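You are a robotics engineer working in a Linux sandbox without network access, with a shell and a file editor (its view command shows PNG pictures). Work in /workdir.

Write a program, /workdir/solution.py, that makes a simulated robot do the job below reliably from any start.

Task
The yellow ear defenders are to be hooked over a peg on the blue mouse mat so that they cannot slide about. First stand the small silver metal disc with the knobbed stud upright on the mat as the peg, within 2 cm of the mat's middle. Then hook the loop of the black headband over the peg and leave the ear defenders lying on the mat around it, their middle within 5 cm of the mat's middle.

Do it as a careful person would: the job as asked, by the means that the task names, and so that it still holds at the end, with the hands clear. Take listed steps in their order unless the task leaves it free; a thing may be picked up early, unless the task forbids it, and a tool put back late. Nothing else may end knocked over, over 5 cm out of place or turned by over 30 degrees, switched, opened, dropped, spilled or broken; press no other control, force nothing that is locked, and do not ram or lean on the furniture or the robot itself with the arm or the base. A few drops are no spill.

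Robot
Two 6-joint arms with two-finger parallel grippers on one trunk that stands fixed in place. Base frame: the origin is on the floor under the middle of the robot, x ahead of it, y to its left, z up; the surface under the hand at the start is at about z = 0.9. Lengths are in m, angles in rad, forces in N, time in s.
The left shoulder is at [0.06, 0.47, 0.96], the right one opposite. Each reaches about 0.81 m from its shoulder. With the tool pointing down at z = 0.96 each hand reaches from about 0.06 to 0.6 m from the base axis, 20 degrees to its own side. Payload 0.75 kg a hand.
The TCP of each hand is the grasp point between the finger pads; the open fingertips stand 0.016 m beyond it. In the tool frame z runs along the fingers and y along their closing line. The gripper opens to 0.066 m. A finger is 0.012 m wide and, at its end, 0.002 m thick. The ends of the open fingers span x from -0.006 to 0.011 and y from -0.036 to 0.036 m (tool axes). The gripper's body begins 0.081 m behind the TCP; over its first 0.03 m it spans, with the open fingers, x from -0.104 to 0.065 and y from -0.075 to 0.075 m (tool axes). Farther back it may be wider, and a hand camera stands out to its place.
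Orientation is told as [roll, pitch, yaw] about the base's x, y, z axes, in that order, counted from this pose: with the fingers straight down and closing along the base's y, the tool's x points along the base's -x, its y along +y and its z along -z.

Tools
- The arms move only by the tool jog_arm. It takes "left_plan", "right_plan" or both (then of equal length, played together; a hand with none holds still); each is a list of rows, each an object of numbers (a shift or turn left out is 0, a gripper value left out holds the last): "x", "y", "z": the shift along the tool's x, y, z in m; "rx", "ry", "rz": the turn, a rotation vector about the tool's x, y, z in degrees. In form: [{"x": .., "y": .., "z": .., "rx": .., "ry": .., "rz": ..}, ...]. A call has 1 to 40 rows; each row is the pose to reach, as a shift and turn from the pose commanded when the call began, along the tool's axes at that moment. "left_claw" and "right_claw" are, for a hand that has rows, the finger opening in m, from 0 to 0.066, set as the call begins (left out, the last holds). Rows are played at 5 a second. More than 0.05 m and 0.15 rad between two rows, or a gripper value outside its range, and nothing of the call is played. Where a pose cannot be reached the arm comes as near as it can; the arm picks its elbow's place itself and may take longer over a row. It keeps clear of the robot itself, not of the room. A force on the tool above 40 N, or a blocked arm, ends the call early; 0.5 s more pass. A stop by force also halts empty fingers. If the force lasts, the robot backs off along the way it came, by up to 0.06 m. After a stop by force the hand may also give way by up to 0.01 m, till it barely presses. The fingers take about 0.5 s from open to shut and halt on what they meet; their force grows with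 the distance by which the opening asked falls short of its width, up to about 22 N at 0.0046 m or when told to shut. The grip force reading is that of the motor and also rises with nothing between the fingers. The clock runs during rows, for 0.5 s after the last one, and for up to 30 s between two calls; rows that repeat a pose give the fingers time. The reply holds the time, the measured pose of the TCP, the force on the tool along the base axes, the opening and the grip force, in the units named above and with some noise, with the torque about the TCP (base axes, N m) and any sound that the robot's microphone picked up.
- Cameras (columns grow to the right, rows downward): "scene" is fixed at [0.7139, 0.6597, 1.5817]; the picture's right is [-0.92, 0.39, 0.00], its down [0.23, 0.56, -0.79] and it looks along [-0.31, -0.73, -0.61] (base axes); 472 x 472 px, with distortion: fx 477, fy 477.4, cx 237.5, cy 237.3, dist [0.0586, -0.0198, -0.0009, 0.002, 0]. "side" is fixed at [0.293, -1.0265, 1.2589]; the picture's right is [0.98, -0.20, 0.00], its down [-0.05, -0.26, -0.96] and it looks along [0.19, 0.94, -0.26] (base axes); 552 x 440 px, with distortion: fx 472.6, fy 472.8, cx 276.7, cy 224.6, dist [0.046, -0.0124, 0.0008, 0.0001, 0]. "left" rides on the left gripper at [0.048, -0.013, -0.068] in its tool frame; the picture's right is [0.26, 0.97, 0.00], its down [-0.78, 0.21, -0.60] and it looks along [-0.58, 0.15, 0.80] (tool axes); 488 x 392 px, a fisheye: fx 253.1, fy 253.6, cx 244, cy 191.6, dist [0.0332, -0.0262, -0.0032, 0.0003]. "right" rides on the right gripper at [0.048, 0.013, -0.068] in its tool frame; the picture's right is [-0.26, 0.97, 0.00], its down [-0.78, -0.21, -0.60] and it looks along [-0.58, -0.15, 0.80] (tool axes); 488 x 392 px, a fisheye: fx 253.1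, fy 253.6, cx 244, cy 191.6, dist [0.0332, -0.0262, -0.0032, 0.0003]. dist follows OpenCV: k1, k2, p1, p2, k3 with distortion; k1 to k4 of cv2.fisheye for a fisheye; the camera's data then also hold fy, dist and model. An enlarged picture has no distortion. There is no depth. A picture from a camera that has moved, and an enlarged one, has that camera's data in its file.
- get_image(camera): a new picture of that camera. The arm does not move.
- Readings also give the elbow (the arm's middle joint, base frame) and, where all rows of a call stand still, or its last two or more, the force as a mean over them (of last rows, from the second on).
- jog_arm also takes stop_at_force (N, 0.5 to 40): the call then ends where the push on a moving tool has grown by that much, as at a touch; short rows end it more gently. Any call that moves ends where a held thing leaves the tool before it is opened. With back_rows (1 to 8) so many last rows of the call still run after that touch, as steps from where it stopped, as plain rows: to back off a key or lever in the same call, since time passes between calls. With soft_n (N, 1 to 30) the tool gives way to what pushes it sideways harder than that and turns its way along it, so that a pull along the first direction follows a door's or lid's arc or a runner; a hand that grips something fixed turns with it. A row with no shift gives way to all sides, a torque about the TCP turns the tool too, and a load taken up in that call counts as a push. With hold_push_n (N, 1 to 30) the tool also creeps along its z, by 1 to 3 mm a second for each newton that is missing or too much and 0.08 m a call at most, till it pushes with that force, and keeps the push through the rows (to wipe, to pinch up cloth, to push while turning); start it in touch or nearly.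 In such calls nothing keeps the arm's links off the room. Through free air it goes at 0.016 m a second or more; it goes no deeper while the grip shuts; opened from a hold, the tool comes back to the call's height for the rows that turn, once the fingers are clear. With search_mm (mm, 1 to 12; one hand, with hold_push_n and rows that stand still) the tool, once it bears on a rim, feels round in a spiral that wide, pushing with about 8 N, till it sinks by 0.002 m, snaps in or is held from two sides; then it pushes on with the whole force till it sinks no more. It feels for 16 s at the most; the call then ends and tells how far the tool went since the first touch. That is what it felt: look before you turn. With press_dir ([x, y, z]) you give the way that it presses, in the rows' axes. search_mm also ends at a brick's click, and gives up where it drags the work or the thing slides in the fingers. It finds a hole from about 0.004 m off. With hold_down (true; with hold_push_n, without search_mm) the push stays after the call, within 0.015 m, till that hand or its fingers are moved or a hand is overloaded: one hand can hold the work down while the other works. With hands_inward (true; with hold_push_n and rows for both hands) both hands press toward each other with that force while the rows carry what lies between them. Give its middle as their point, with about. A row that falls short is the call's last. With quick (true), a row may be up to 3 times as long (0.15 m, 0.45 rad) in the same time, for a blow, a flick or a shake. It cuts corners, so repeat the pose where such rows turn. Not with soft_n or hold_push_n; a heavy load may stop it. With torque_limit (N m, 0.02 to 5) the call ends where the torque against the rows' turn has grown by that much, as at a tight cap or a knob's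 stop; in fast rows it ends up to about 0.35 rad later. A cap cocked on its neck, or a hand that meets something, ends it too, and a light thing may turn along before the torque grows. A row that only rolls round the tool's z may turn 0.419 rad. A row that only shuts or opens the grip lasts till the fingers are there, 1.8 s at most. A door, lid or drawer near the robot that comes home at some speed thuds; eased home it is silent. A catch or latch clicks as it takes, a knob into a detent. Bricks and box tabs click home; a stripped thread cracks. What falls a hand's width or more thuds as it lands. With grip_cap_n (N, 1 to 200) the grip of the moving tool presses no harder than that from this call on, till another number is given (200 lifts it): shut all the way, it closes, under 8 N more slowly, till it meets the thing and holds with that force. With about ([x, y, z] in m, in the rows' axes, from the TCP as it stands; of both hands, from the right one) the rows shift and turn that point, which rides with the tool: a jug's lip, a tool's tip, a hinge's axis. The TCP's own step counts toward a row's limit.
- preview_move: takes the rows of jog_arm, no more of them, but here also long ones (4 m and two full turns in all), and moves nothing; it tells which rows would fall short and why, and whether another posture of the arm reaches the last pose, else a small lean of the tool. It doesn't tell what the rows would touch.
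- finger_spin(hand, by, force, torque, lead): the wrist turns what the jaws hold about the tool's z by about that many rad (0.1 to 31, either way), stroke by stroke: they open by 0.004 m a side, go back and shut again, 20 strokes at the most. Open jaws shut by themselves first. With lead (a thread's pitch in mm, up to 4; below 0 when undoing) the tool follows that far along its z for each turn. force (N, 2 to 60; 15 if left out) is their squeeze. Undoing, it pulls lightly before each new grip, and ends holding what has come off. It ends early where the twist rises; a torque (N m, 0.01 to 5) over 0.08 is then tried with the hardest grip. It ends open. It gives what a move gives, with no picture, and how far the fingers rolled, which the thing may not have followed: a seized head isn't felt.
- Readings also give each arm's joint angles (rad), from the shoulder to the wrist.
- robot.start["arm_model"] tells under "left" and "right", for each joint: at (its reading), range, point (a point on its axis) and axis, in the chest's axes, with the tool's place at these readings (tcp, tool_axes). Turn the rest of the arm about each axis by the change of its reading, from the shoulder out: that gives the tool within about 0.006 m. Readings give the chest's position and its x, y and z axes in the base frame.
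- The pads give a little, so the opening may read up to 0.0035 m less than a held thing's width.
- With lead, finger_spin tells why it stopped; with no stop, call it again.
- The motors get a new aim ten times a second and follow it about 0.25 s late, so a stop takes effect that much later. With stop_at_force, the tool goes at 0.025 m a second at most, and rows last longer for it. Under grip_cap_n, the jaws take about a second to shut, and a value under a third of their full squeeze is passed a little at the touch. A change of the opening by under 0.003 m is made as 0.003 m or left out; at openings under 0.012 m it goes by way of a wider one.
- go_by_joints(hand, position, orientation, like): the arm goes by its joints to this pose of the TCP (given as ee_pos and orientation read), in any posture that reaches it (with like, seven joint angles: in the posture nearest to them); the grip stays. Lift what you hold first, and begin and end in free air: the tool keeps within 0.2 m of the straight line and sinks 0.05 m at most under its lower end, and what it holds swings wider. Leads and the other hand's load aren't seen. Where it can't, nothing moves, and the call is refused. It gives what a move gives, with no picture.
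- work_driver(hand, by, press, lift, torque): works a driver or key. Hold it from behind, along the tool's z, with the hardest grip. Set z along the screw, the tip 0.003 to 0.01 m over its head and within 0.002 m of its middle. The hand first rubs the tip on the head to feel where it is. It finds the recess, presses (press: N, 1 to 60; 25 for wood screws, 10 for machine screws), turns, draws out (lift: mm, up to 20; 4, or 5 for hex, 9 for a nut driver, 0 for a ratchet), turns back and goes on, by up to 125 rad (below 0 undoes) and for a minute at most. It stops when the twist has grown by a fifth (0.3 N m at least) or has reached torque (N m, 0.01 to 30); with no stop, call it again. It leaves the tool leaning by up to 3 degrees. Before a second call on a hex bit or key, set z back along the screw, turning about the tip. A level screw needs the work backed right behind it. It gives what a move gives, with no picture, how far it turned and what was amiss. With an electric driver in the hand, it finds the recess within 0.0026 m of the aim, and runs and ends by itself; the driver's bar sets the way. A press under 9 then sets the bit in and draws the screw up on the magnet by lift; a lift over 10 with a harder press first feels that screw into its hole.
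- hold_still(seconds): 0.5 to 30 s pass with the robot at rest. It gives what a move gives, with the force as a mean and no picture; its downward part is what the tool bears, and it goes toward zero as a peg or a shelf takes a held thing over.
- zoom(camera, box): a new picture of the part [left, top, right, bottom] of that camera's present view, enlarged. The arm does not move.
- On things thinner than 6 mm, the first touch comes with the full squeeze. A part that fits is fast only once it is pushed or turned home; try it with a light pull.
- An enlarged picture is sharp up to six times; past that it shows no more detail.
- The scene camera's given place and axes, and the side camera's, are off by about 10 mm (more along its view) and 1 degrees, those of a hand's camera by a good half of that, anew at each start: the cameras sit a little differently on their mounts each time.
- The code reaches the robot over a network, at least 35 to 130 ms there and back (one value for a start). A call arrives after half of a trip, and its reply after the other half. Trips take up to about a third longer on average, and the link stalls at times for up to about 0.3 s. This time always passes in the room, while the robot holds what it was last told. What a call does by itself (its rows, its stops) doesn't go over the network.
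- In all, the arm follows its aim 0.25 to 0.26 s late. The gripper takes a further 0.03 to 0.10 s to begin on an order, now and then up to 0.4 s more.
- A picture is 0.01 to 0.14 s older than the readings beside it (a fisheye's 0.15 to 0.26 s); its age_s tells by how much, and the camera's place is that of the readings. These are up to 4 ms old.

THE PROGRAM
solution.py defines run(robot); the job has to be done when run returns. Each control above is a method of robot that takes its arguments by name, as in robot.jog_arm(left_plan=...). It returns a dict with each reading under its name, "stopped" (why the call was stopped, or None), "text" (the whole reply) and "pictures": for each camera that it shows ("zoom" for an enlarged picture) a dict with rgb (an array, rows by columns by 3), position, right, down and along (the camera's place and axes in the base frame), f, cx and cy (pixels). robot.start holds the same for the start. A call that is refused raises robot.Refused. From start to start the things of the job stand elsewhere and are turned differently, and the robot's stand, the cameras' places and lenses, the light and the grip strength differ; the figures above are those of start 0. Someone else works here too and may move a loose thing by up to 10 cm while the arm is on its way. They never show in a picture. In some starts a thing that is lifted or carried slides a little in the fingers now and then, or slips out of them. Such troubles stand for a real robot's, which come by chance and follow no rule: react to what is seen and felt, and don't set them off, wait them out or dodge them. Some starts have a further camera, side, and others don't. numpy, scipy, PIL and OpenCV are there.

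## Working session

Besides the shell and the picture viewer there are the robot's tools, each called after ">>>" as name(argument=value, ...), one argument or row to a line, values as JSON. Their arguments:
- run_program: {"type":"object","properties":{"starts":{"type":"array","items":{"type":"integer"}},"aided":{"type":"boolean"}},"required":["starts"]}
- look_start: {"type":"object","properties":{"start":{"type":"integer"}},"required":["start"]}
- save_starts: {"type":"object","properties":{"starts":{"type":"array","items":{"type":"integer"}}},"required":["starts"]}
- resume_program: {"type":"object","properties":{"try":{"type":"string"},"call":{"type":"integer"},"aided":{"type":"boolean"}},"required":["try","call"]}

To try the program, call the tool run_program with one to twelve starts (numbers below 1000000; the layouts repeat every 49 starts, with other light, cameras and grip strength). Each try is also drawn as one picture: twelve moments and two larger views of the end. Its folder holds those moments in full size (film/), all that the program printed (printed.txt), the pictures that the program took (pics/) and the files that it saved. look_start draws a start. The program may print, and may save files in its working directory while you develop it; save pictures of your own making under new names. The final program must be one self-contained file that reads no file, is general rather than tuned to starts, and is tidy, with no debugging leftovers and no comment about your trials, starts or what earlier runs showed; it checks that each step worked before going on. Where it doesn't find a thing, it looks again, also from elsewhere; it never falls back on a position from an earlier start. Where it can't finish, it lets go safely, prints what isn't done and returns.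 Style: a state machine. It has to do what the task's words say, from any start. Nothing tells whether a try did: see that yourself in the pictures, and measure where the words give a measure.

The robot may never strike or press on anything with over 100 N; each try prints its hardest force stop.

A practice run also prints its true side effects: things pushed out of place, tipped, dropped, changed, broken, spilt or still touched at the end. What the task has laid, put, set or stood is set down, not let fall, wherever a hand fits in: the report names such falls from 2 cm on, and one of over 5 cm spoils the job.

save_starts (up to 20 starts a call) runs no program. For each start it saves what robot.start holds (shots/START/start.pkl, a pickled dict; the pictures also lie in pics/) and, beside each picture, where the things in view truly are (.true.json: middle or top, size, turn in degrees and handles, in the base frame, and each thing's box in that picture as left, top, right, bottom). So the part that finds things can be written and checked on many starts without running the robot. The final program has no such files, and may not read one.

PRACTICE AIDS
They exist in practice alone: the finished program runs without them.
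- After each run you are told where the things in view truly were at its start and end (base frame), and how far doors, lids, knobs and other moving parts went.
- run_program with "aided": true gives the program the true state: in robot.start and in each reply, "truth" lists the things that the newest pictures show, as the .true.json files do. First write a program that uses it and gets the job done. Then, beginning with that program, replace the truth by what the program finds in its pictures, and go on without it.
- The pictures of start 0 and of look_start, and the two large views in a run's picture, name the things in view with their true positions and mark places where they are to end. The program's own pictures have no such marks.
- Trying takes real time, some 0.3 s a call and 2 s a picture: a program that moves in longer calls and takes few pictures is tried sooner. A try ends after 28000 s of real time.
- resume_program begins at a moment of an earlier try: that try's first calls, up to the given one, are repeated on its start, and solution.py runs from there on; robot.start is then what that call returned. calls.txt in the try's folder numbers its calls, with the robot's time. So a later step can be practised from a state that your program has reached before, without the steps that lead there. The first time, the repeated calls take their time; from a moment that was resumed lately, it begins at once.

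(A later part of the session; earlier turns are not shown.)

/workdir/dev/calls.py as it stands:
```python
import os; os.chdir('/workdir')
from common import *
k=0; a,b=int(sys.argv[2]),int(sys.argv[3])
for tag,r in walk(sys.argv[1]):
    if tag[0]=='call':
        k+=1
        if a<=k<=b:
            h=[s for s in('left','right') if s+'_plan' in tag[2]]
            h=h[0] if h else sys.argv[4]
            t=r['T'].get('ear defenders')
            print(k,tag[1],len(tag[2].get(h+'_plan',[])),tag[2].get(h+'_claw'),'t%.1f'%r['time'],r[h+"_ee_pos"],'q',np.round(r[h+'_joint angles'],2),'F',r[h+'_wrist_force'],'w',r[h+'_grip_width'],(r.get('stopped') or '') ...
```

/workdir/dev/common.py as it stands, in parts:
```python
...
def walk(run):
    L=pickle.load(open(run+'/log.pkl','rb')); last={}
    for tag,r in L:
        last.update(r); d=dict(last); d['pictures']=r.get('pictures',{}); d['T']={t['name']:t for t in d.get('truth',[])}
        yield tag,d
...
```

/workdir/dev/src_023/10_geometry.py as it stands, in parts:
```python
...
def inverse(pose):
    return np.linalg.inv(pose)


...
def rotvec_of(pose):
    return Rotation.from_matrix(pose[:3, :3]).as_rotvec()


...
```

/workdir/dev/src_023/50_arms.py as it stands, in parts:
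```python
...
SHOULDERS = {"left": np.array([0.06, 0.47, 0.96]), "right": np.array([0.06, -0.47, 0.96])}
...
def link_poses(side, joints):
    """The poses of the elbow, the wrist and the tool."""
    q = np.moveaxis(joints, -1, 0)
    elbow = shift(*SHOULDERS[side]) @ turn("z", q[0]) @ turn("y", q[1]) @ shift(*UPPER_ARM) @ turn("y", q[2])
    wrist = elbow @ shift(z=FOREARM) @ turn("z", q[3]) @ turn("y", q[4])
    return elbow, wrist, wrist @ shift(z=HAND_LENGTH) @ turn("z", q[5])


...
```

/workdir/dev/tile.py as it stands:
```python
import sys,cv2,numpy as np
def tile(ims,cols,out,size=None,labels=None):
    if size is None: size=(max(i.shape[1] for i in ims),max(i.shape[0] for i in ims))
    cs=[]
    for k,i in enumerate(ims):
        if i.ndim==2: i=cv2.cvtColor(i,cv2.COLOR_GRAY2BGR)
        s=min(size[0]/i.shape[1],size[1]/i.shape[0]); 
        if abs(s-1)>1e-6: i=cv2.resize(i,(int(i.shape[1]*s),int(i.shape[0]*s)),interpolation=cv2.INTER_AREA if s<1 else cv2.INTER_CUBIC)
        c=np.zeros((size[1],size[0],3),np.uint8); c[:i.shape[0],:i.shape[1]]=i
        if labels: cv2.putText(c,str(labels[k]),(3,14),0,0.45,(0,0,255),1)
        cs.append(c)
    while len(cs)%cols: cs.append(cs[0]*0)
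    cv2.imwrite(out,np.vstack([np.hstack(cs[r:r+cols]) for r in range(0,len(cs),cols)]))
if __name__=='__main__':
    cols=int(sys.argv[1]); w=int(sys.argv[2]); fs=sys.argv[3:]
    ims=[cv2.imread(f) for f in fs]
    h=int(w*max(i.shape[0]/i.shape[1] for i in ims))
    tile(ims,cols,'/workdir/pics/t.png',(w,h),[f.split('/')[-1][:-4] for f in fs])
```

```bash
cd /workdir/dev && cat > t_fric.py <<'E'
import os; os.chdir('/workdir')
from common import *
out=[]
for run in sorted(glob.glob('runs/01[0-9]_*')+glob.glob('runs/02*')):
    if not os.path.exists(run+'/log.pkl'): continue
    k=0; state=None; prev={}
    for tag,r in walk(run):
        if tag[0]=='state': state=tag[1]
        if tag[0]=='call':
            k+=1
            if tag[1]=='jog_arm':
                for h in SHOULDERS:
                    if h+'_plan' in tag[2]:
                        q=np.array(r[h+'_joint angles'])[[0,1,3,4,5,6]]
                        out.append(dict(run=run[5:],k=k,h=h,state=state,q=q,q0=prev.get(h),F=np.array(r[h+'_wrist_force']),M=np.array(r[h+'_wrist_torque']),stop=r.get('stopped'),rows=tag[2][h+'_plan']))
                        prev[h]=q
pickle.dump(out,open('/tmp/fric.pkl','wb'))
E
OMP_NUM_THREADS=1 python3 t_fric.py; cat > t_fric2.py <<'E'
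from common import *
D=pickle.load(open('/tmp/fric.pkl','rb'))
def jac(h,q):
    T=link_poses(h,q)[2]; J=[]
    for i in range(6):
        T2=link_poses(h,q+1e-6*np.eye(6)[i])[2]; J.append(np.r_[T2[:3,3]-T[:3,3],rotvec_of(T2@inverse(T))]/1e-6)
    return np.array(J).T
lev={}
for d in D:
    J=jac(d['h'],d['q']); d['tau']=J.T@np.r_[d['F'],d['M']]; d['J']=J
    if d['state'] in('survey','inspect','locate','approach','finish') and not d['stop']: lev.setdefault((d['run'],d['h']),[]).append(np.abs(d['tau']))
L={k:np.percentile(v,80,axis=0) for k,v in lev.items() if len(v)>5}
A=np.array(list(L.values())); print(len(A)); 
for p in (0,10,50,90,97,100): print(p,np.percentile(A,p,axis=0))
for d in D:
    if d['stop'] and 'left the tool' not in d['stop']: print(d['run'],d['k'],d['h'],d['state'],'el %.2f'%d['q'][2],'F %.0f'%np.linalg.norm(d['F']),d['tau'],'lev',L.get((d['run'],d['h'])),d['stop'][:50])
print('largest static')
for d in sorted(D,key=lambda d:-np.linalg.norm(d['F']))[:25]: print(d['run'],d['k'],d['h'],d['state'],'el %.2f'%d['q'][2],'F %.0f'%np.linalg.norm(d['F']),d['tau'],bool(d['stop']))
pickle.dump((D,L),open('/tmp/fric2.pkl','wb'))
E
OMP_NUM_THREADS=1 python3 t_fric2.py
```

```text
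168
0 [0.27 1.59 3.62 0.13 1.56 0.03]
10 [0.44 2.54 4.24 0.2  2.43 0.05]
50 [0.81 3.15 5.25 0.35 3.64 0.06]
90 [9.5  4.23 6.44 3.41 4.88 0.19]
97 [11.66  5.08  6.96  4.03  5.46  0.26]
100 [16.56  7.96  7.16  4.51  5.77  0.82]
011_start8 74 left approach el 1.00 F 2 [-0.46 -0.48 -0.27  0.21  0.08  0.23] lev [7.59 7.63 6.19 2.95 4.54 0.82] stopped in row 2 (left hand): the force on the too
013_start13 52 left pick_up el 0.50 F 13 [-9.13 -1.48 -1.08 -1.39 -0.31  0.26] lev [16.33  3.48  4.14  4.51  2.95  0.27] stopped in row 2 (left hand): the force on the too
013_start13 54 left set_down el 0.54 F 3 [-0.8   2.22  1.41 -0.48  0.6  -0.25] lev [16.33  3.48  4.14  4.51  2.95  0.27] stopped in row 3 (left hand): the force on the too
013_start13 56 left set_down el 0.55 F 8 [-4.88 -2.27 -1.43 -0.43 -0.38  0.39] lev [16.33  3.48  4.14  4.51  2.95  0.27] stopped in row 4 (left hand): the force on the too
024_start114 47 right convey el 0.83 F 31 [-3.1   4.19  7.49  0.62  5.51  0.16] lev [0.54 3.34 6.95 0.33 5.32 0.06] stopped in row 4 (right hand): the force on the to
largest static
013_start8 140 right set_down el 0.73 F 39 [ 2.26 -0.69 -6.48  0.19 -6.61  0.2 ] False
013_start8 141 right set_down el 0.73 F 38 [ 2.63  0.02 -5.87  0.22 -6.34  0.11] False
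013_start11 23 right set_down el 0.81 F 38 [ 0.28 -1.37 -7.27  0.19 -6.39  0.08] False
014_start16 46 right lift el 0.83 F 37 [ 2.98  0.21 -6.09  0.13 -6.19  0.12] False
024_start109 68 right set_down el 0.85 F 37 [-0.51 -1.03 -7.22 -0.46 -6.41 -0.2 ] False
024_start112 51 left set_down el 0.76 F 37 [-22.26  -3.87  -2.69  -6.71  -0.99   0.14] False
011_start10 52 right pick_up el 0.71 F 37 [-1.3  -0.57 -6.02 -0.15 -6.01 -0.09] False
024_start114 51 right set_down el 0.81 F 36 [ 3.51 -0.6  -6.39  0.2  -6.41  0.18] False
024_start111 89 right lift el 0.78 F 36 [ 2.08 -0.05 -5.89 -0.08 -5.72 -0.2 ] False
016_start54 77 right set_down el 0.71 F 36 [-3.31  4.48  7.85  0.92  6.36  0.31] False
022_start83 82 right lift el 0.87 F 36 [ 1.84  0.98 -5.44 -0.02 -5.13 -0.08] False
013_start11 70 right set_down el 0.87 F 36 [ 0.53 -0.94 -7.   -0.09 -6.12 -0.12] False
023_start103 100 right set_down el 0.90 F 35 [-1.31 -0.85 -7.02  0.2  -6.09  0.11] False
024_start112 49 left convey el 0.63 F 35 [20.27  7.3   4.61  6.08  1.02 -0.17] False
024_start106 117 right set_down el 0.62 F 35 [-4.08  3.96  6.97  0.44  6.27  0.23] False
011_start5 6 right inspect el 0.59 F 35 [ 0.1   4.86  7.78  0.11  6.52 -0.07] False
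011_start4 64 right locate el 0.63 F 35 [-0.14  4.24  7.26 -0.01  5.7  -0.03] False
011_start7 44 right pick_up el 0.89 F 35 [ 1.38  0.66 -5.81 -0.09 -5.51 -0.11] False
016_start51 12 right inspect el 0.70 F 35 [ 0.67  4.48  8.06 -0.08  6.31  0.07] False
011_start8 85 left approach el 1.00 F 35 [ -4.85 -15.87 -13.43   2.74  -4.76   1.38] False
023_start103 40 right set_down el 0.92 F 35 [-2.58 -0.04 -6.23  0.12 -5.69  0.01] False
023_start103 101 right set_down el 0.78 F 35 [-0.43  5.71  9.12  0.49  6.47  0.11] False
013_start35 30 right inspect el 0.60 F 35 [-0.22  4.49  7.55 -0.16  6.42 -0.05] False
023_start133 97 right convey el 0.91 F 35 [ 2.78 -0.02 -6.31 -0.01 -5.77 -0.12] False
016_start38 35 left set_down el 0.74 F 35 [21.56  4.8   2.37  5.75  0.12 -0.13] False
```

>>> run_program(
  starts=[116,117,118,119,120,121,122,123,124,125,126,127],
  aided=true,
)

```text
start 116: the program ran to its end; ended at 104 s after 58 calls; force stops 0; side effects: none; picture: runs/025_start116/film.png
truly, at the start (base frame, m): pull-off dolly middle [0.283, -0.137, 0.922], turned -32.0 degrees; mouse mat middle [0.399, -0.294, 0.902], turned -6.0 degrees; ear defenders middle [0.481, 0.02, 0.941], turned -140.0 degrees; gravel cup middle [0.494, 0.32, 0.955], turned 0.0 degrees; ink pad middle [0.41, 0.65, 0.908], turned -90.0 degrees; rubber stamp middle [0.37, 0.8, 0.939], turned -90.0 degrees; analyser bench front second drawer middle [0.419, 0.44, 0.768], slid to 0.0 (shut 0.0, open 0.38); analyser bench front third drawer middle [0.419, -0.24, 0.768], slid to 0.0 (shut 0.0, open 0.38); computer mouse middle [0.55, -0.55, 0.919], turned -90.0 degrees
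truly, at the end (base frame, m): pull-off dolly middle [0.4, -0.292, 0.926], turned -32.0 degrees; mouse mat middle [0.4, -0.294, 0.902], turned -5.0 degrees; ear defenders middle [0.379, -0.277, 0.945], turned -121.0 degrees; gravel cup middle [0.494, 0.32, 0.955], turned 0.0 degrees; computer mouse middle [0.55, -0.55, 0.919], turned -90.0 degrees; ink pad middle [0.41, 0.65, 0.908], turned -90.0 degrees
truly, parts that move: analyser bench front second drawer slides from 0 (shut) to 380 (open) mm: 0 at the start, 0 to 0 on the way, 0 at the end; analyser bench front third drawer slides from 0 (shut) to 380 (open) mm: 0 at the start, 0 to 0 on the way, 0 at the end
done: the ear defenders lie on the mat, hooked over the peg

start 117: the program ran to its end; ended at 178 s after 87 calls; force stops 0; side effects: none; picture: runs/025_start117/film.png
truly, at the start (base frame, m): pull-off dolly middle [0.269, -0.169, 0.922], turned -88.0 degrees; mouse mat middle [0.583, -0.16, 0.902], turned -154.0 degrees; ear defenders middle [0.466, 0.184, 0.941], turned 103.0 degrees; analyser bench front third drawer middle [0.419, -0.29, 0.768], slid to 0.0 (shut 0.0, open 0.38); gravel cup middle [0.45, 0.364, 0.955], turned 0.0 degrees
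truly, at the end (base frame, m): pull-off dolly middle [0.582, -0.159, 0.926], turned -69.0 degrees; mouse mat middle [0.583, -0.16, 0.902], turned -154.0 degrees; ear defenders middle [0.601, -0.135, 0.945], turned 134.0 degrees; gravel cup middle [0.45, 0.364, 0.955], turned 0.0 degrees; computer mouse middle [0.55, -0.6, 0.919], turned -90.0 degrees
truly, parts that move: analyser bench front third drawer slides from 0 (shut) to 380 (open) mm: 0 at the start, 0 to 0 on the way, 0 at the end; analyser bench front second drawer slides from 0 (shut) to 380 (open) mm: 0 at the start, 0 to 0 on the way, 0 at the end
approach: found the peg in another place
done: the ear defenders lie on the mat, hooked over the peg

start 118: the program ran to its end; ended at 165 s after 79 calls; force stops 0; side effects: none; picture: runs/025_start118/film.png
truly, at the start (base frame, m): pull-off dolly middle [0.428, 0.007, 0.922], turned 25.0 degrees; mouse mat middle [0.428, -0.214, 0.902], turned 156.0 degrees; ear defenders middle [0.369, 0.244, 0.941], turned 10.0 degrees; analyser bench front third drawer middle [0.419, -0.24, 0.768], slid to 0.0 (shut 0.0, open 0.38); gravel cup middle [0.45, 0.447, 0.955], turned 0.0 degrees
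truly, at the end (base frame, m): pull-off dolly middle [0.429, -0.214, 0.926], turned 14.0 degrees; mouse mat middle [0.428, -0.214, 0.902], turned 156.0 degrees; ear defenders middle [0.459, -0.222, 0.945], turned 75.0 degrees; gravel cup middle [0.45, 0.447, 0.955], turned 0.0 degrees; computer mouse middle [0.55, -0.55, 0.919], turned -90.0 degrees
truly, parts that move: analyser bench front third drawer slides from 0 (shut) to 380 (open) mm: 0 at the start, 0 to 0 on the way, 0 at the end
done: the ear defenders lie on the mat, hooked over the peg

start 119: the program ran to its end; ended at 158 s after 84 calls; force stops 0; side effects: none; picture: runs/025_start119/film.png
truly, at the start (base frame, m): pull-off dolly middle [0.307, -0.038, 0.922], turned 38.0 degrees; mouse mat middle [0.561, -0.185, 0.902], turned 59.0 degrees; ear defenders middle [0.461, 0.19, 0.941], turned 98.0 degrees; analyser bench front third drawer middle [0.419, -0.19, 0.768], slid to 0.0 (shut 0.0, open 0.38); gravel cup middle [0.48, 0.37, 0.955], turned 0.0 degrees; computer mouse middle [0.55, -0.5, 0.919], turned -90.0 degrees
truly, at the end (base frame, m): pull-off dolly middle [0.562, -0.185, 0.926], turned 32.0 degrees; mouse mat middle [0.561, -0.185, 0.902], turned 59.0 degrees; ear defenders middle [0.581, -0.164, 0.945], turned 137.0 degrees; gravel cup middle [0.48, 0.37, 0.955], turned 0.0 degrees; computer mouse middle [0.55, -0.5, 0.919], turned -90.0 degrees
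truly, parts that move: analyser bench front third drawer slides from 0 (shut) to 380 (open) mm: 0 at the start, 0 to 0 on the way, 0 at the end; analyser bench front second drawer slides from 0 (shut) to 380 (open) mm: 0 at the start, 0 to 0 on the way, 0 at the end; particle analyser catch drawer slides from 0 (shut) to 220 (open) mm: 0 at the start, 0 to 0 on the way, 0 at the end
approach: found the peg in another place
done: the ear defenders lie on the mat, hooked over the peg

start 120: the program ran to its end; ended at 156 s after 80 calls; force stops 0; side effects: none; picture: runs/025_start120/film.png
truly, at the start (base frame, m): pull-off dolly middle [0.294, -0.117, 0.922], turned -150.0 degrees; mouse mat middle [0.523, -0.311, 0.902], turned -104.0 degrees; ear defenders middle [0.502, 0.05, 0.941], turned 122.0 degrees; computer mouse middle [0.55, -0.55, 0.919], turned -90.0 degrees; analyser bench front third drawer middle [0.419, -0.24, 0.768], slid to 0.0 (shut 0.0, open 0.38); gravel cup middle [0.571, 0.32, 0.955], turned 0.0 degrees
truly, at the end (base frame, m): pull-off dolly middle [0.521, -0.31, 0.926], turned -155.0 degrees; mouse mat middle [0.523, -0.311, 0.902], turned -104.0 degrees; ear defenders middle [0.542, -0.286, 0.945], turned 135.0 degrees; computer mouse middle [0.55, -0.55, 0.919], turned -90.0 degrees; gravel cup middle [0.571, 0.32, 0.955], turned 0.0 degrees; ink pad middle [0.41, 0.65, 0.908], turned -90.0 degrees; analyser bench front second drawer middle [0.419, 0.44, 0.768], slid to 0.0 (shut 0.0, open 0.38); rubber stamp middle [0.37, 0.8, 0.939], turned -90.0 degrees
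truly, parts that move: analyser bench front third drawer slides from 0 (shut) to 380 (open) mm: 0 at the start, 0 to 0 on the way, 0 at the end; analyser bench front second drawer slides from 0 (shut) to 380 (open) mm: 0 at the start, 0 to 0 on the way, 0 at the end; particle analyser catch drawer slides from 0 (shut) to 220 (open) mm: 0 at the start, 0 to 0 on the way, 0 at the end
approach: found the peg in another place
lift: stopped in row 5 (right hand): the held thing left the tool; the commanded pose is now the measured one
done: the ear defenders lie on the mat, hooked over the peg

start 121: the program ran to its end; ended at 230 s after 114 calls; force stops 1, the hardest at 40 N; side effects: none; picture: runs/025_start121/film.png
truly, at the start (base frame, m): pull-off dolly middle [0.32, 0.138, 0.922], turned 47.0 degrees; mouse mat middle [0.523, -0.203, 0.902], turned -17.0 degrees; ear defenders middle [0.447, 0.186, 0.941], turned -178.0 degrees; gravel cup middle [0.45, 0.421, 0.955], turned 0.0 degrees; analyser bench front third drawer middle [0.419, -0.19, 0.768], slid to 0.0 (shut 0.0, open 0.38)
truly, at the end (base frame, m): pull-off dolly middle [0.526, -0.2, 0.926], turned 47.0 degrees; mouse mat middle [0.523, -0.203, 0.902], turned -17.0 degrees; ear defenders middle [0.538, -0.171, 0.945], turned 163.0 degrees; gravel cup middle [0.45, 0.421, 0.955], turned 0.0 degrees; computer mouse middle [0.55, -0.5, 0.919], turned -90.0 degrees
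truly, parts that move: analyser bench front third drawer slides from 0 (shut) to 380 (open) mm: 0 at the start, 0 to 0 on the way, 0 at the end; analyser bench front second drawer slides from 0 (shut) to 380 (open) mm: 0 at the start, 0 to 0 on the way, 0 at the end
lift: stopped in row 5 (right hand): the held thing left the tool; the commanded pose is now the measured one
convey: stopped in row 4 (right hand): the force on the tool passed its limit at 40 N (the readings are from after the stop); th
done: the ear defenders lie on the mat, hooked over the peg

start 122: the program ran to its end; ended at 116 s after 59 calls; force stops 0; side effects: none; picture: runs/025_start122/film.png
truly, at the start (base frame, m): pull-off dolly middle [0.256, -0.259, 0.922], turned -23.0 degrees; mouse mat middle [0.552, -0.226, 0.902], turned 26.0 degrees; ear defenders middle [0.333, 0.087, 0.941], turned 20.0 degrees; gravel cup middle [0.45, 0.272, 0.955], turned 0.0 degrees; analyser bench front third drawer middle [0.419, -0.19, 0.768], slid to 0.0 (shut 0.0, open 0.38); computer mouse middle [0.55, -0.5, 0.919], turned -90.0 degrees
truly, at the end (base frame, m): pull-off dolly middle [0.553, -0.223, 0.926], turned -38.0 degrees; mouse mat middle [0.552, -0.226, 0.902], turned 26.0 degrees; ear defenders middle [0.546, -0.245, 0.945], turned -23.0 degrees; gravel cup middle [0.45, 0.272, 0.955], turned 0.0 degrees; computer mouse middle [0.55, -0.5, 0.919], turned -90.0 degrees; ink pad middle [0.41, 0.7, 0.908], turned -90.0 degrees
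truly, parts that move: analyser bench front third drawer slides from 0 (shut) to 380 (open) mm: 0 at the start, 0 to 0 on the way, 0 at the end; particle analyser catch drawer slides from 0 (shut) to 220 (open) mm: 0 at the start, 0 to 0 on the way, 0 at the end; analyser bench front second drawer slides from 0 (shut) to 380 (open) mm: 0 at the start, 0 to 0 on the way, 0 at the end
done: the ear defenders lie on the mat, hooked over the peg

start 123: the program ran to its end; ended at 143 s after 72 calls; force stops 0; side effects: none; picture: runs/025_start123/film.png
truly, at the start (base frame, m): pull-off dolly middle [0.291, -0.017, 0.922], turned -26.0 degrees; mouse mat middle [0.589, -0.133, 0.902], turned 144.0 degrees; ear defenders middle [0.383, 0.139, 0.941], turned -119.0 degrees; gravel cup middle [0.45, 0.364, 0.955], turned 0.0 degrees; analyser bench front third drawer middle [0.419, -0.39, 0.768], slid to 0.0 (shut 0.0, open 0.38); analyser bench front second drawer middle [0.419, 0.29, 0.768], slid to 0.0 (shut 0.0, open 0.38)
truly, at the end (base frame, m): pull-off dolly middle [0.591, -0.133, 0.926], turned -52.0 degrees; mouse mat middle [0.589, -0.133, 0.902], turned 144.0 degrees; ear defenders middle [0.582, -0.103, 0.945], turned -140.0 degrees; gravel cup middle [0.45, 0.364, 0.955], turned 0.0 degrees; ink pad middle [0.41, 0.5, 0.908], turned -90.0 degrees; rubber stamp middle [0.37, 0.65, 0.939], turned -90.0 degrees; computer mouse middle [0.55, -0.7, 0.919], turned -90.0 degrees
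truly, parts that move: analyser bench front third drawer slides from 0 (shut) to 380 (open) mm: 0 at the start, 0 to 0 on the way, 0 at the end; analyser bench front second drawer slides from 0 (shut) to 380 (open) mm: 0 at the start, 0 to 0 on the way, 0 at the end
approach: found the ear defenders in another place
done: the ear defenders lie on the mat, hooked over the peg

start 124: the program ran to its end; ended at 153 s after 80 calls; force stops 0; side effects: none; picture: runs/025_start124/film.png
truly, at the start (base frame, m): pull-off dolly middle [0.346, -0.184, 0.922], turned -83.0 degrees; mouse mat middle [0.587, -0.277, 0.902], turned -66.0 degrees; ear defenders middle [0.336, 0.085, 0.941], turned -5.0 degrees; gravel cup middle [0.5, 0.286, 0.955], turned 0.0 degrees; analyser bench front third drawer middle [0.469, -0.19, 0.768], slid to 0.0 (shut 0.0, open 0.38); computer mouse middle [0.6, -0.5, 0.919], turned -90.0 degrees
truly, at the end (base frame, m): pull-off dolly middle [0.586, -0.279, 0.926], turned -84.0 degrees; mouse mat middle [0.587, -0.277, 0.902], turned -66.0 degrees; ear defenders middle [0.583, -0.296, 0.945], turned -19.0 degrees; gravel cup middle [0.5, 0.286, 0.955], turned 0.0 degrees; computer mouse middle [0.6, -0.5, 0.919], turned -90.0 degrees; ink pad middle [0.46, 0.7, 0.908], turned -90.0 degrees
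truly, parts that move: analyser bench front third drawer slides from 0 (shut) to 380 (open) mm: 0 at the start, 0 to 0 on the way, 0 at the end; analyser bench front second drawer slides from 0 (shut) to 380 (open) mm: 0 at the start, 0 to 0 on the way, 0 at the end; particle analyser catch drawer slides from 0 (shut) to 220 (open) mm: 0 at the start, 0 to 0 on the way, 0 at the end
approach: found the peg in another place
done: the ear defenders lie on the mat, hooked over the peg

start 125: the program ran to its end; ended at 176 s after 88 calls; force stops 0; side effects: none; picture: runs/025_start125/film.png
truly, at the start (base frame, m): pull-off dolly middle [0.352, -0.015, 0.922], turned 64.0 degrees; mouse mat middle [0.574, -0.176, 0.902], turned 98.0 degrees; ear defenders middle [0.49, 0.208, 0.941], turned -131.0 degrees; analyser bench front third drawer middle [0.469, -0.19, 0.768], slid to 0.0 (shut 0.0, open 0.38)
truly, at the end (base frame, m): pull-off dolly middle [0.573, -0.174, 0.926], turned 67.0 degrees; mouse mat middle [0.574, -0.176, 0.902], turned 98.0 degrees; ear defenders middle [0.582, -0.15, 0.945], turned 167.0 degrees; gravel cup middle [0.5, 0.454, 0.955], turned 0.0 degrees; computer mouse middle [0.6, -0.5, 0.919], turned -90.0 degrees; ink pad middle [0.46, 0.7, 0.908], turned -90.0 degrees
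truly, parts that move: analyser bench front third drawer slides from 0 (shut) to 380 (open) mm: 0 at the start, 0 to 0 on the way, 0 at the end; analyser bench front second drawer slides from 0 (shut) to 380 (open) mm: 0 at the start, 0 to 0 on the way, 0 at the end
approach: found the peg in another place
done: the ear defenders lie on the mat, hooked over the peg

start 126: the program ran to its end; ended at 148 s after 79 calls; force stops 0; side effects: none; picture: runs/025_start126/film.png
truly, at the start (base frame, m): pull-off dolly middle [0.422, -0.105, 0.922], turned 18.0 degrees; mouse mat middle [0.697, -0.24, 0.902], turned 72.0 degrees; ear defenders middle [0.548, 0.101, 0.941], turned 128.0 degrees; analyser bench front third drawer middle [0.419, -0.29, 0.768], slid to 0.0 (shut 0.0, open 0.38); gravel cup middle [0.624, 0.27, 0.955], turned 0.0 degrees
truly, at the end (base frame, m): pull-off dolly middle [0.687, -0.247, 0.926], turned 20.0 degrees; mouse mat middle [0.697, -0.24, 0.902], turned 72.0 degrees; ear defenders middle [0.701, -0.22, 0.945], turned 163.0 degrees; computer mouse middle [0.55, -0.6, 0.919], turned -90.0 degrees; gravel cup middle [0.624, 0.27, 0.955], turned 0.0 degrees; analyser bench front third drawer middle [0.419, -0.29, 0.768], slid to 0.0 (shut 0.0, open 0.38)
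truly, parts that move: analyser bench front third drawer slides from 0 (shut) to 380 (open) mm: 0 at the start, 0 to 0 on the way, 0 at the end; particle analyser catch drawer slides from 0 (shut) to 220 (open) mm: 0 at the start, 0 to 0 on the way, 0 at the end
done: the ear defenders lie on the mat, hooked over the peg

start 127: the program ran to its end; ended at 173 s after 85 calls; force stops 0; side effects: none; picture: runs/025_start127/film.png
truly, at the start (base frame, m): pull-off dolly middle [0.384, -0.118, 0.922], turned 0.0 degrees; mouse mat middle [0.557, -0.195, 0.902], turned -74.0 degrees; ear defenders middle [0.523, 0.212, 0.941], turned 58.0 degrees; analyser bench front third drawer middle [0.419, -0.24, 0.768], slid to 0.0 (shut 0.0, open 0.38); gravel cup middle [0.45, 0.426, 0.955], turned 0.0 degrees
truly, at the end (base frame, m): pull-off dolly middle [0.558, -0.192, 0.926], turned -15.0 degrees; mouse mat middle [0.557, -0.195, 0.902], turned -74.0 degrees; ear defenders middle [0.579, -0.208, 0.945], turned 45.0 degrees; gravel cup middle [0.45, 0.426, 0.955], turned 0.0 degrees; computer mouse middle [0.55, -0.55, 0.919], turned -90.0 degrees
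truly, parts that move: analyser bench front third drawer slides from 0 (shut) to 380 (open) mm: 0 at the start, 0 to 0 on the way, 0 at the end
approach: found the ear defenders in another place
done: the ear defenders lie on the mat, hooked over the peg
```

```bash
cd /workdir && python3 dev/an.py runs/025_start121 > /tmp/s.txt; grep -n -B8 -A6 'STOP.*force' /tmp/s.txt; n=$(grep 'STOP.*force' /tmp/s.txt | awk '{print $2}'); python3 dev/calls.py runs/025_start121 $((n-8)) $((n+6)) right; echo; python3 dev/an.py runs/025_start126 | tail -32; cat dev/tr.py
```

```text
53-c60 t131 cpu39 APPROACH ears right phi -17 lean 41 tw 21 final True
54-     c62 r ears(7,-4,3d) tilt [-0.5 -3.6  1.3] rise 10
55-     c65 r ears(7,-6,3d) tilt [-0.4 -3.8  1.3] rise 8
56-     c67 r ears(7,-7,4d) tilt [-0.3 -4.   1.3] rise 8
57-c67 t144 cpu39 GRASP ears 
58-c68 t145 cpu39 LIFT ears 
59-     c71 held True ears(5,-7,3d) tilt 0/1 low 33/31 w 0.0138
60-c71 t148 cpu39 CONVEY ears sag 0
61:   call 72 STOP stopped in row 4 (right hand): the force on the tool passed its limit at 40 N (the readings are from after the stop); the commanded pose is now the measured one
62-c72 t150 cpu39 RECOVER ears 
63-c73 t151 cpu39 SET_DOWN ears sag 0
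64-c79 t158 cpu39 LET_GO ears true low 0.9
65-c81 t163 cpu39 INSPECT ears mat(4,-2,2d) ears(1,-7,7d) beaker(-2,-1) peg(4,-0)
66-     c83 r mat(3,-2,2d) tilt [ 0.5 -3.7  1.2] rise 5
67-     c83 r peg(3,-0) tilt [ 0.5 -3.7  1.2] rise 5
64 jog_arm 2 None t141.9 [0.463, 0.0782, 0.9375] q [ 0.99  0.76  0.    1.01 -0.31  0.64  0.88] F [-0.3, 1.6, 5.2] w 0.032  ([0.447, 0.186, 0.941], -178.0, 0)
65 get_image 0 None t141.9 [0.463, 0.0782, 0.9375] q [ 0.99  0.76  0.    1.01 -0.31  0.64  0.88] F [-0.3, 1.6, 5.2] w 0.032  ([0.447, 0.186, 0.941], -178.0, 0)
66 jog_arm 4 None t143.5 [0.4788, 0.092, 0.9166] q [ 0.98  0.87  0.    0.85 -0.26  0.67  0.82] F [-18.0, -26.5, -1.3] w 0.032  ([0.447, 0.186, 0.941], -178.0, 0)
67 get_image 0 None t143.5 [0.4788, 0.092, 0.9166] q [ 0.98  0.87  0.    0.85 -0.26  0.67  0.82] F [-18.0, -26.5, -1.3] w 0.032  ([0.447, 0.186, 0.941], -178.0, 0)
68 jog_arm 4 0.0 t145.3 [0.4789, 0.0925, 0.9168] q [ 0.98  0.88  0.    0.84 -0.26  0.68  0.8 ] F [-17.3, -25.7, 0.1] w 0.0139  ([0.448, 0.185, 0.941], -178.0, 0)
69 jog_arm 6 None t147.2 [0.4787, 0.089, 0.9444] q [ 0.97  0.85  0.    0.79 -0.22  0.77  0.75] F [-0.8, 0.5, -11.2] w 0.0138  ([0.448, 0.181, 0.968], -178.0, 1)
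70 jog_arm 2 None t148.1 [0.4801, 0.0884, 0.95] q [ 0.96  0.85  0.    0.79 -0.2   0.77  0.73] F [4.9, 6.4, -8.1] w 0.0138  ([0.45, 0.181, 0.974], -178.0, 1)
71 get_image 0 None t148.1 [0.4801, 0.0884, 0.95] q [ 0.96  0.85  0.    0.79 -0.2   0.77  0.73] F [4.9, 6.4, -8.1] w 0.0138  ([0.45, 0.181, 0.974], -178.0, 1)
72 jog_arm 10 None t149.6 [0.4789, 0.065, 0.9282] q [ 0.93  0.78  0.    0.98 -0.12  0.67  0.61] F [-16.4, -21.4, -4.3] w 0.0125 stopped in row 4 (ri ([0.45, 0.156, 0.957], -178.0, 3)
73 hold_still 0 None t150.7 [0.4775, 0.0681, 0.9255] q [ 0.94  0.79  0.    0.96 -0.13  0.68  0.62] F [-14.5, -20.9, -3.4] w 0.0124  ([0.448, 0.159, 0.953], -178.0, 2)
74 jog_arm 4 None t152.1 [0.4828, 0.0671, 0.9512] q [ 0.93  0.76  0.    0.95 -0.12  0.68  0.62] F [1.9, 2.3, -10.9] w 0.0124  ([0.454, 0.157, 0.982], -179.0, 5)
75 jog_arm 4 None t153.5 [0.4841, 0.0671, 0.9364] q [ 0.92  0.76  0.    1.   -0.13  0.62  0.64] F [-5.2, -6.6, 0.9] w 0.0124  ([0.455, 0.157, 0.969], -179.0, 6)
76 jog_arm 2 None t154.4 [0.4843, 0.0658, 0.9332] q [ 0.92  0.77  0.    1.   -0.13  0.61  0.64] F [3.4, 4.7, 4.6] w 0.0124  ([0.456, 0.156, 0.965], -179.0, 5)
77 jog_arm 2 None t155.5 [0.4825, 0.0644, 0.9244] q [ 0.92  0.77  0.    1.01 -0.12  0.62  0.64] F [-16.4, -19.9, -3.8] w 0.0124  ([0.454, 0.155, 0.956], -179.0, 5)
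78 jog_arm 2 None t156.5 [0.484, 0.0646, 0.9282] q [ 0.92  0.77  0.    1.01 -0.13  0.61  0.64] F [13.7, 19.1, -6.3] w 0.0124  ([0.456, 0.155, 0.96], -179.0, 5)

     c45 held True ears(8,-6,-5d) tilt 1/1 low 32/31 w 0.0106
c45 t82 cpu19 CONVEY ears sag 0
     c47 held True ears(13,-2,-6d) tilt 1/3 low 31/31 w 0.0104
c47 t88 cpu19 SET_DOWN ears sag 0
c50 t92 cpu19 LET_GO ears true low 0.9
c52 t96 cpu19 LOCATE ears 
     c54 l ears(-2,-7,-6d) tilt [-0.3 -0.5 -0.4] rise 4
c54 t99 cpu20 PLAN ears 
c54 t99 cpu21 LOCATE ears 
     c57 r ears(9,-1,-1d) tilt [-2.2 -3.8  2.4] rise 7
c57 t107 cpu21 PLAN ears 
c57 t107 cpu22 APPROACH ears right phi 6 lean 31 tw 22 final True
     c59 r ears(7,1,0d) tilt [-2.9 -3.2  2.1] rise 1
     c61 r ears(7,1,1d) tilt [-2.9 -3.1  2. ] rise 2
     c63 r ears(6,0,1d) tilt [-2.6 -3.1  2. ] rise 1
c63 t118 cpu22 GRASP ears 
c64 t120 cpu22 LIFT ears 
     c67 held True ears(7,3,1d) tilt 4/4 low 37/35 w 0.012
c67 t122 cpu22 CONVEY ears sag 0
     c69 held True ears(3,-2,1d) tilt 5/6 low 47/42 w 0.012
     c69 r mat(6,3,2d) tilt [-2.7 -2.7  1.8] rise 3
     c69 r peg(4,3) tilt [-2.7 -2.7  1.8] rise 3
     c71 held True ears(2,-2,1d) tilt 9/9 low 42/33 w 0.012
     c71 r mat(4,3,1d) tilt [-2.2 -2.8  1.5] rise 4
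     c71 r peg NOT SEEN tilt [-2.2 -2.8  1.5] rise 4
c71 t130 cpu23 SET_DOWN ears sag 0
c74 t135 cpu23 LET_GO ears true low 0.904
c76 t139 cpu23 INSPECT ears mat(4,3,1d) ears(-1,5,2d) beaker(2,-7) peg(6,4)
     c78 r mat(4,0,0d) tilt [-2.4 -3.1  1.6] rise 7
     c78 r ears(7,2,0d) tilt [-2.4 -3.1  1.6] rise 7
     c78 r peg(7,1) tilt [-2.4 -3.1  1.6] rise 7
c78 t144 cpu23 FINISH ears 
import os; os.chdir('/workdir')
from common import *
k=0; a,b=int(sys.argv[2]),int(sys.argv[3]); last=None
for tag,r in walk(sys.argv[1]):
    if tag[0]=='call':
        k+=1
        if a<=k<=b and r['pictures']:
            s=' | '.join('%s %s yaw %s tilt %s'%(n[:4],r['T'][n]['centre'],r['T'][n]['yaw'],r['T'][n]['tilt']) for n in('pull-off dolly','ear defenders') if n in r['T'])
            if s!=last: print(k,s)
            last=s
```

```bash
cd /workdir && ls && wc -l src/*.py && cat dev/build.sh && python3 dev/tr.py runs/025_start126 60 80
```

```text
__pycache__
dev
mont.py
pics
runs
shots
solution.py
src
start0
summ.py
summ2.py
   99 src/10_geometry.py
   95 src/20_models.py
  175 src/30_vision.py
  189 src/40_search.py
   66 src/45_room.py
  237 src/50_arms.py
  286 src/60_plans.py
  153 src/70_scene.py
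  340 src/80_job.py
 1640 total
#!/bin/bash
# build.sh [extra dev files]  -> solution.py
cd /workdir; python3 - "$@" <<'PY'
import glob,sys
open('solution.py','w').write('\n\n\n'.join(open(f).read().strip('\n') for f in sorted(glob.glob('src/*.py'))+sys.argv[1:])+'\n')
PY
python3 -m py_compile solution.py && wc -l solution.py
61 pull [0.687, -0.247, 0.926] yaw 20.0 tilt 0 | ear  [0.485, 0.054, 0.941] yaw 155.0 tilt 0
67 pull [0.687, -0.247, 0.926] yaw 20.0 tilt 0 | ear  [0.478, 0.058, 0.984] yaw 159.0 tilt 4
69 pull [0.687, -0.247, 0.926] yaw 20.0 tilt 0 | ear  [0.63, -0.121, 0.993] yaw 161.0 tilt 6
71 pull [0.687, -0.247, 0.926] yaw 20.0 tilt 0 | ear  [0.703, -0.208, 0.989] yaw 164.0 tilt 9
78 pull [0.687, -0.247, 0.926] yaw 20.0 tilt 0 | ear  [0.701, -0.22, 0.945] yaw 163.0 tilt 0
```

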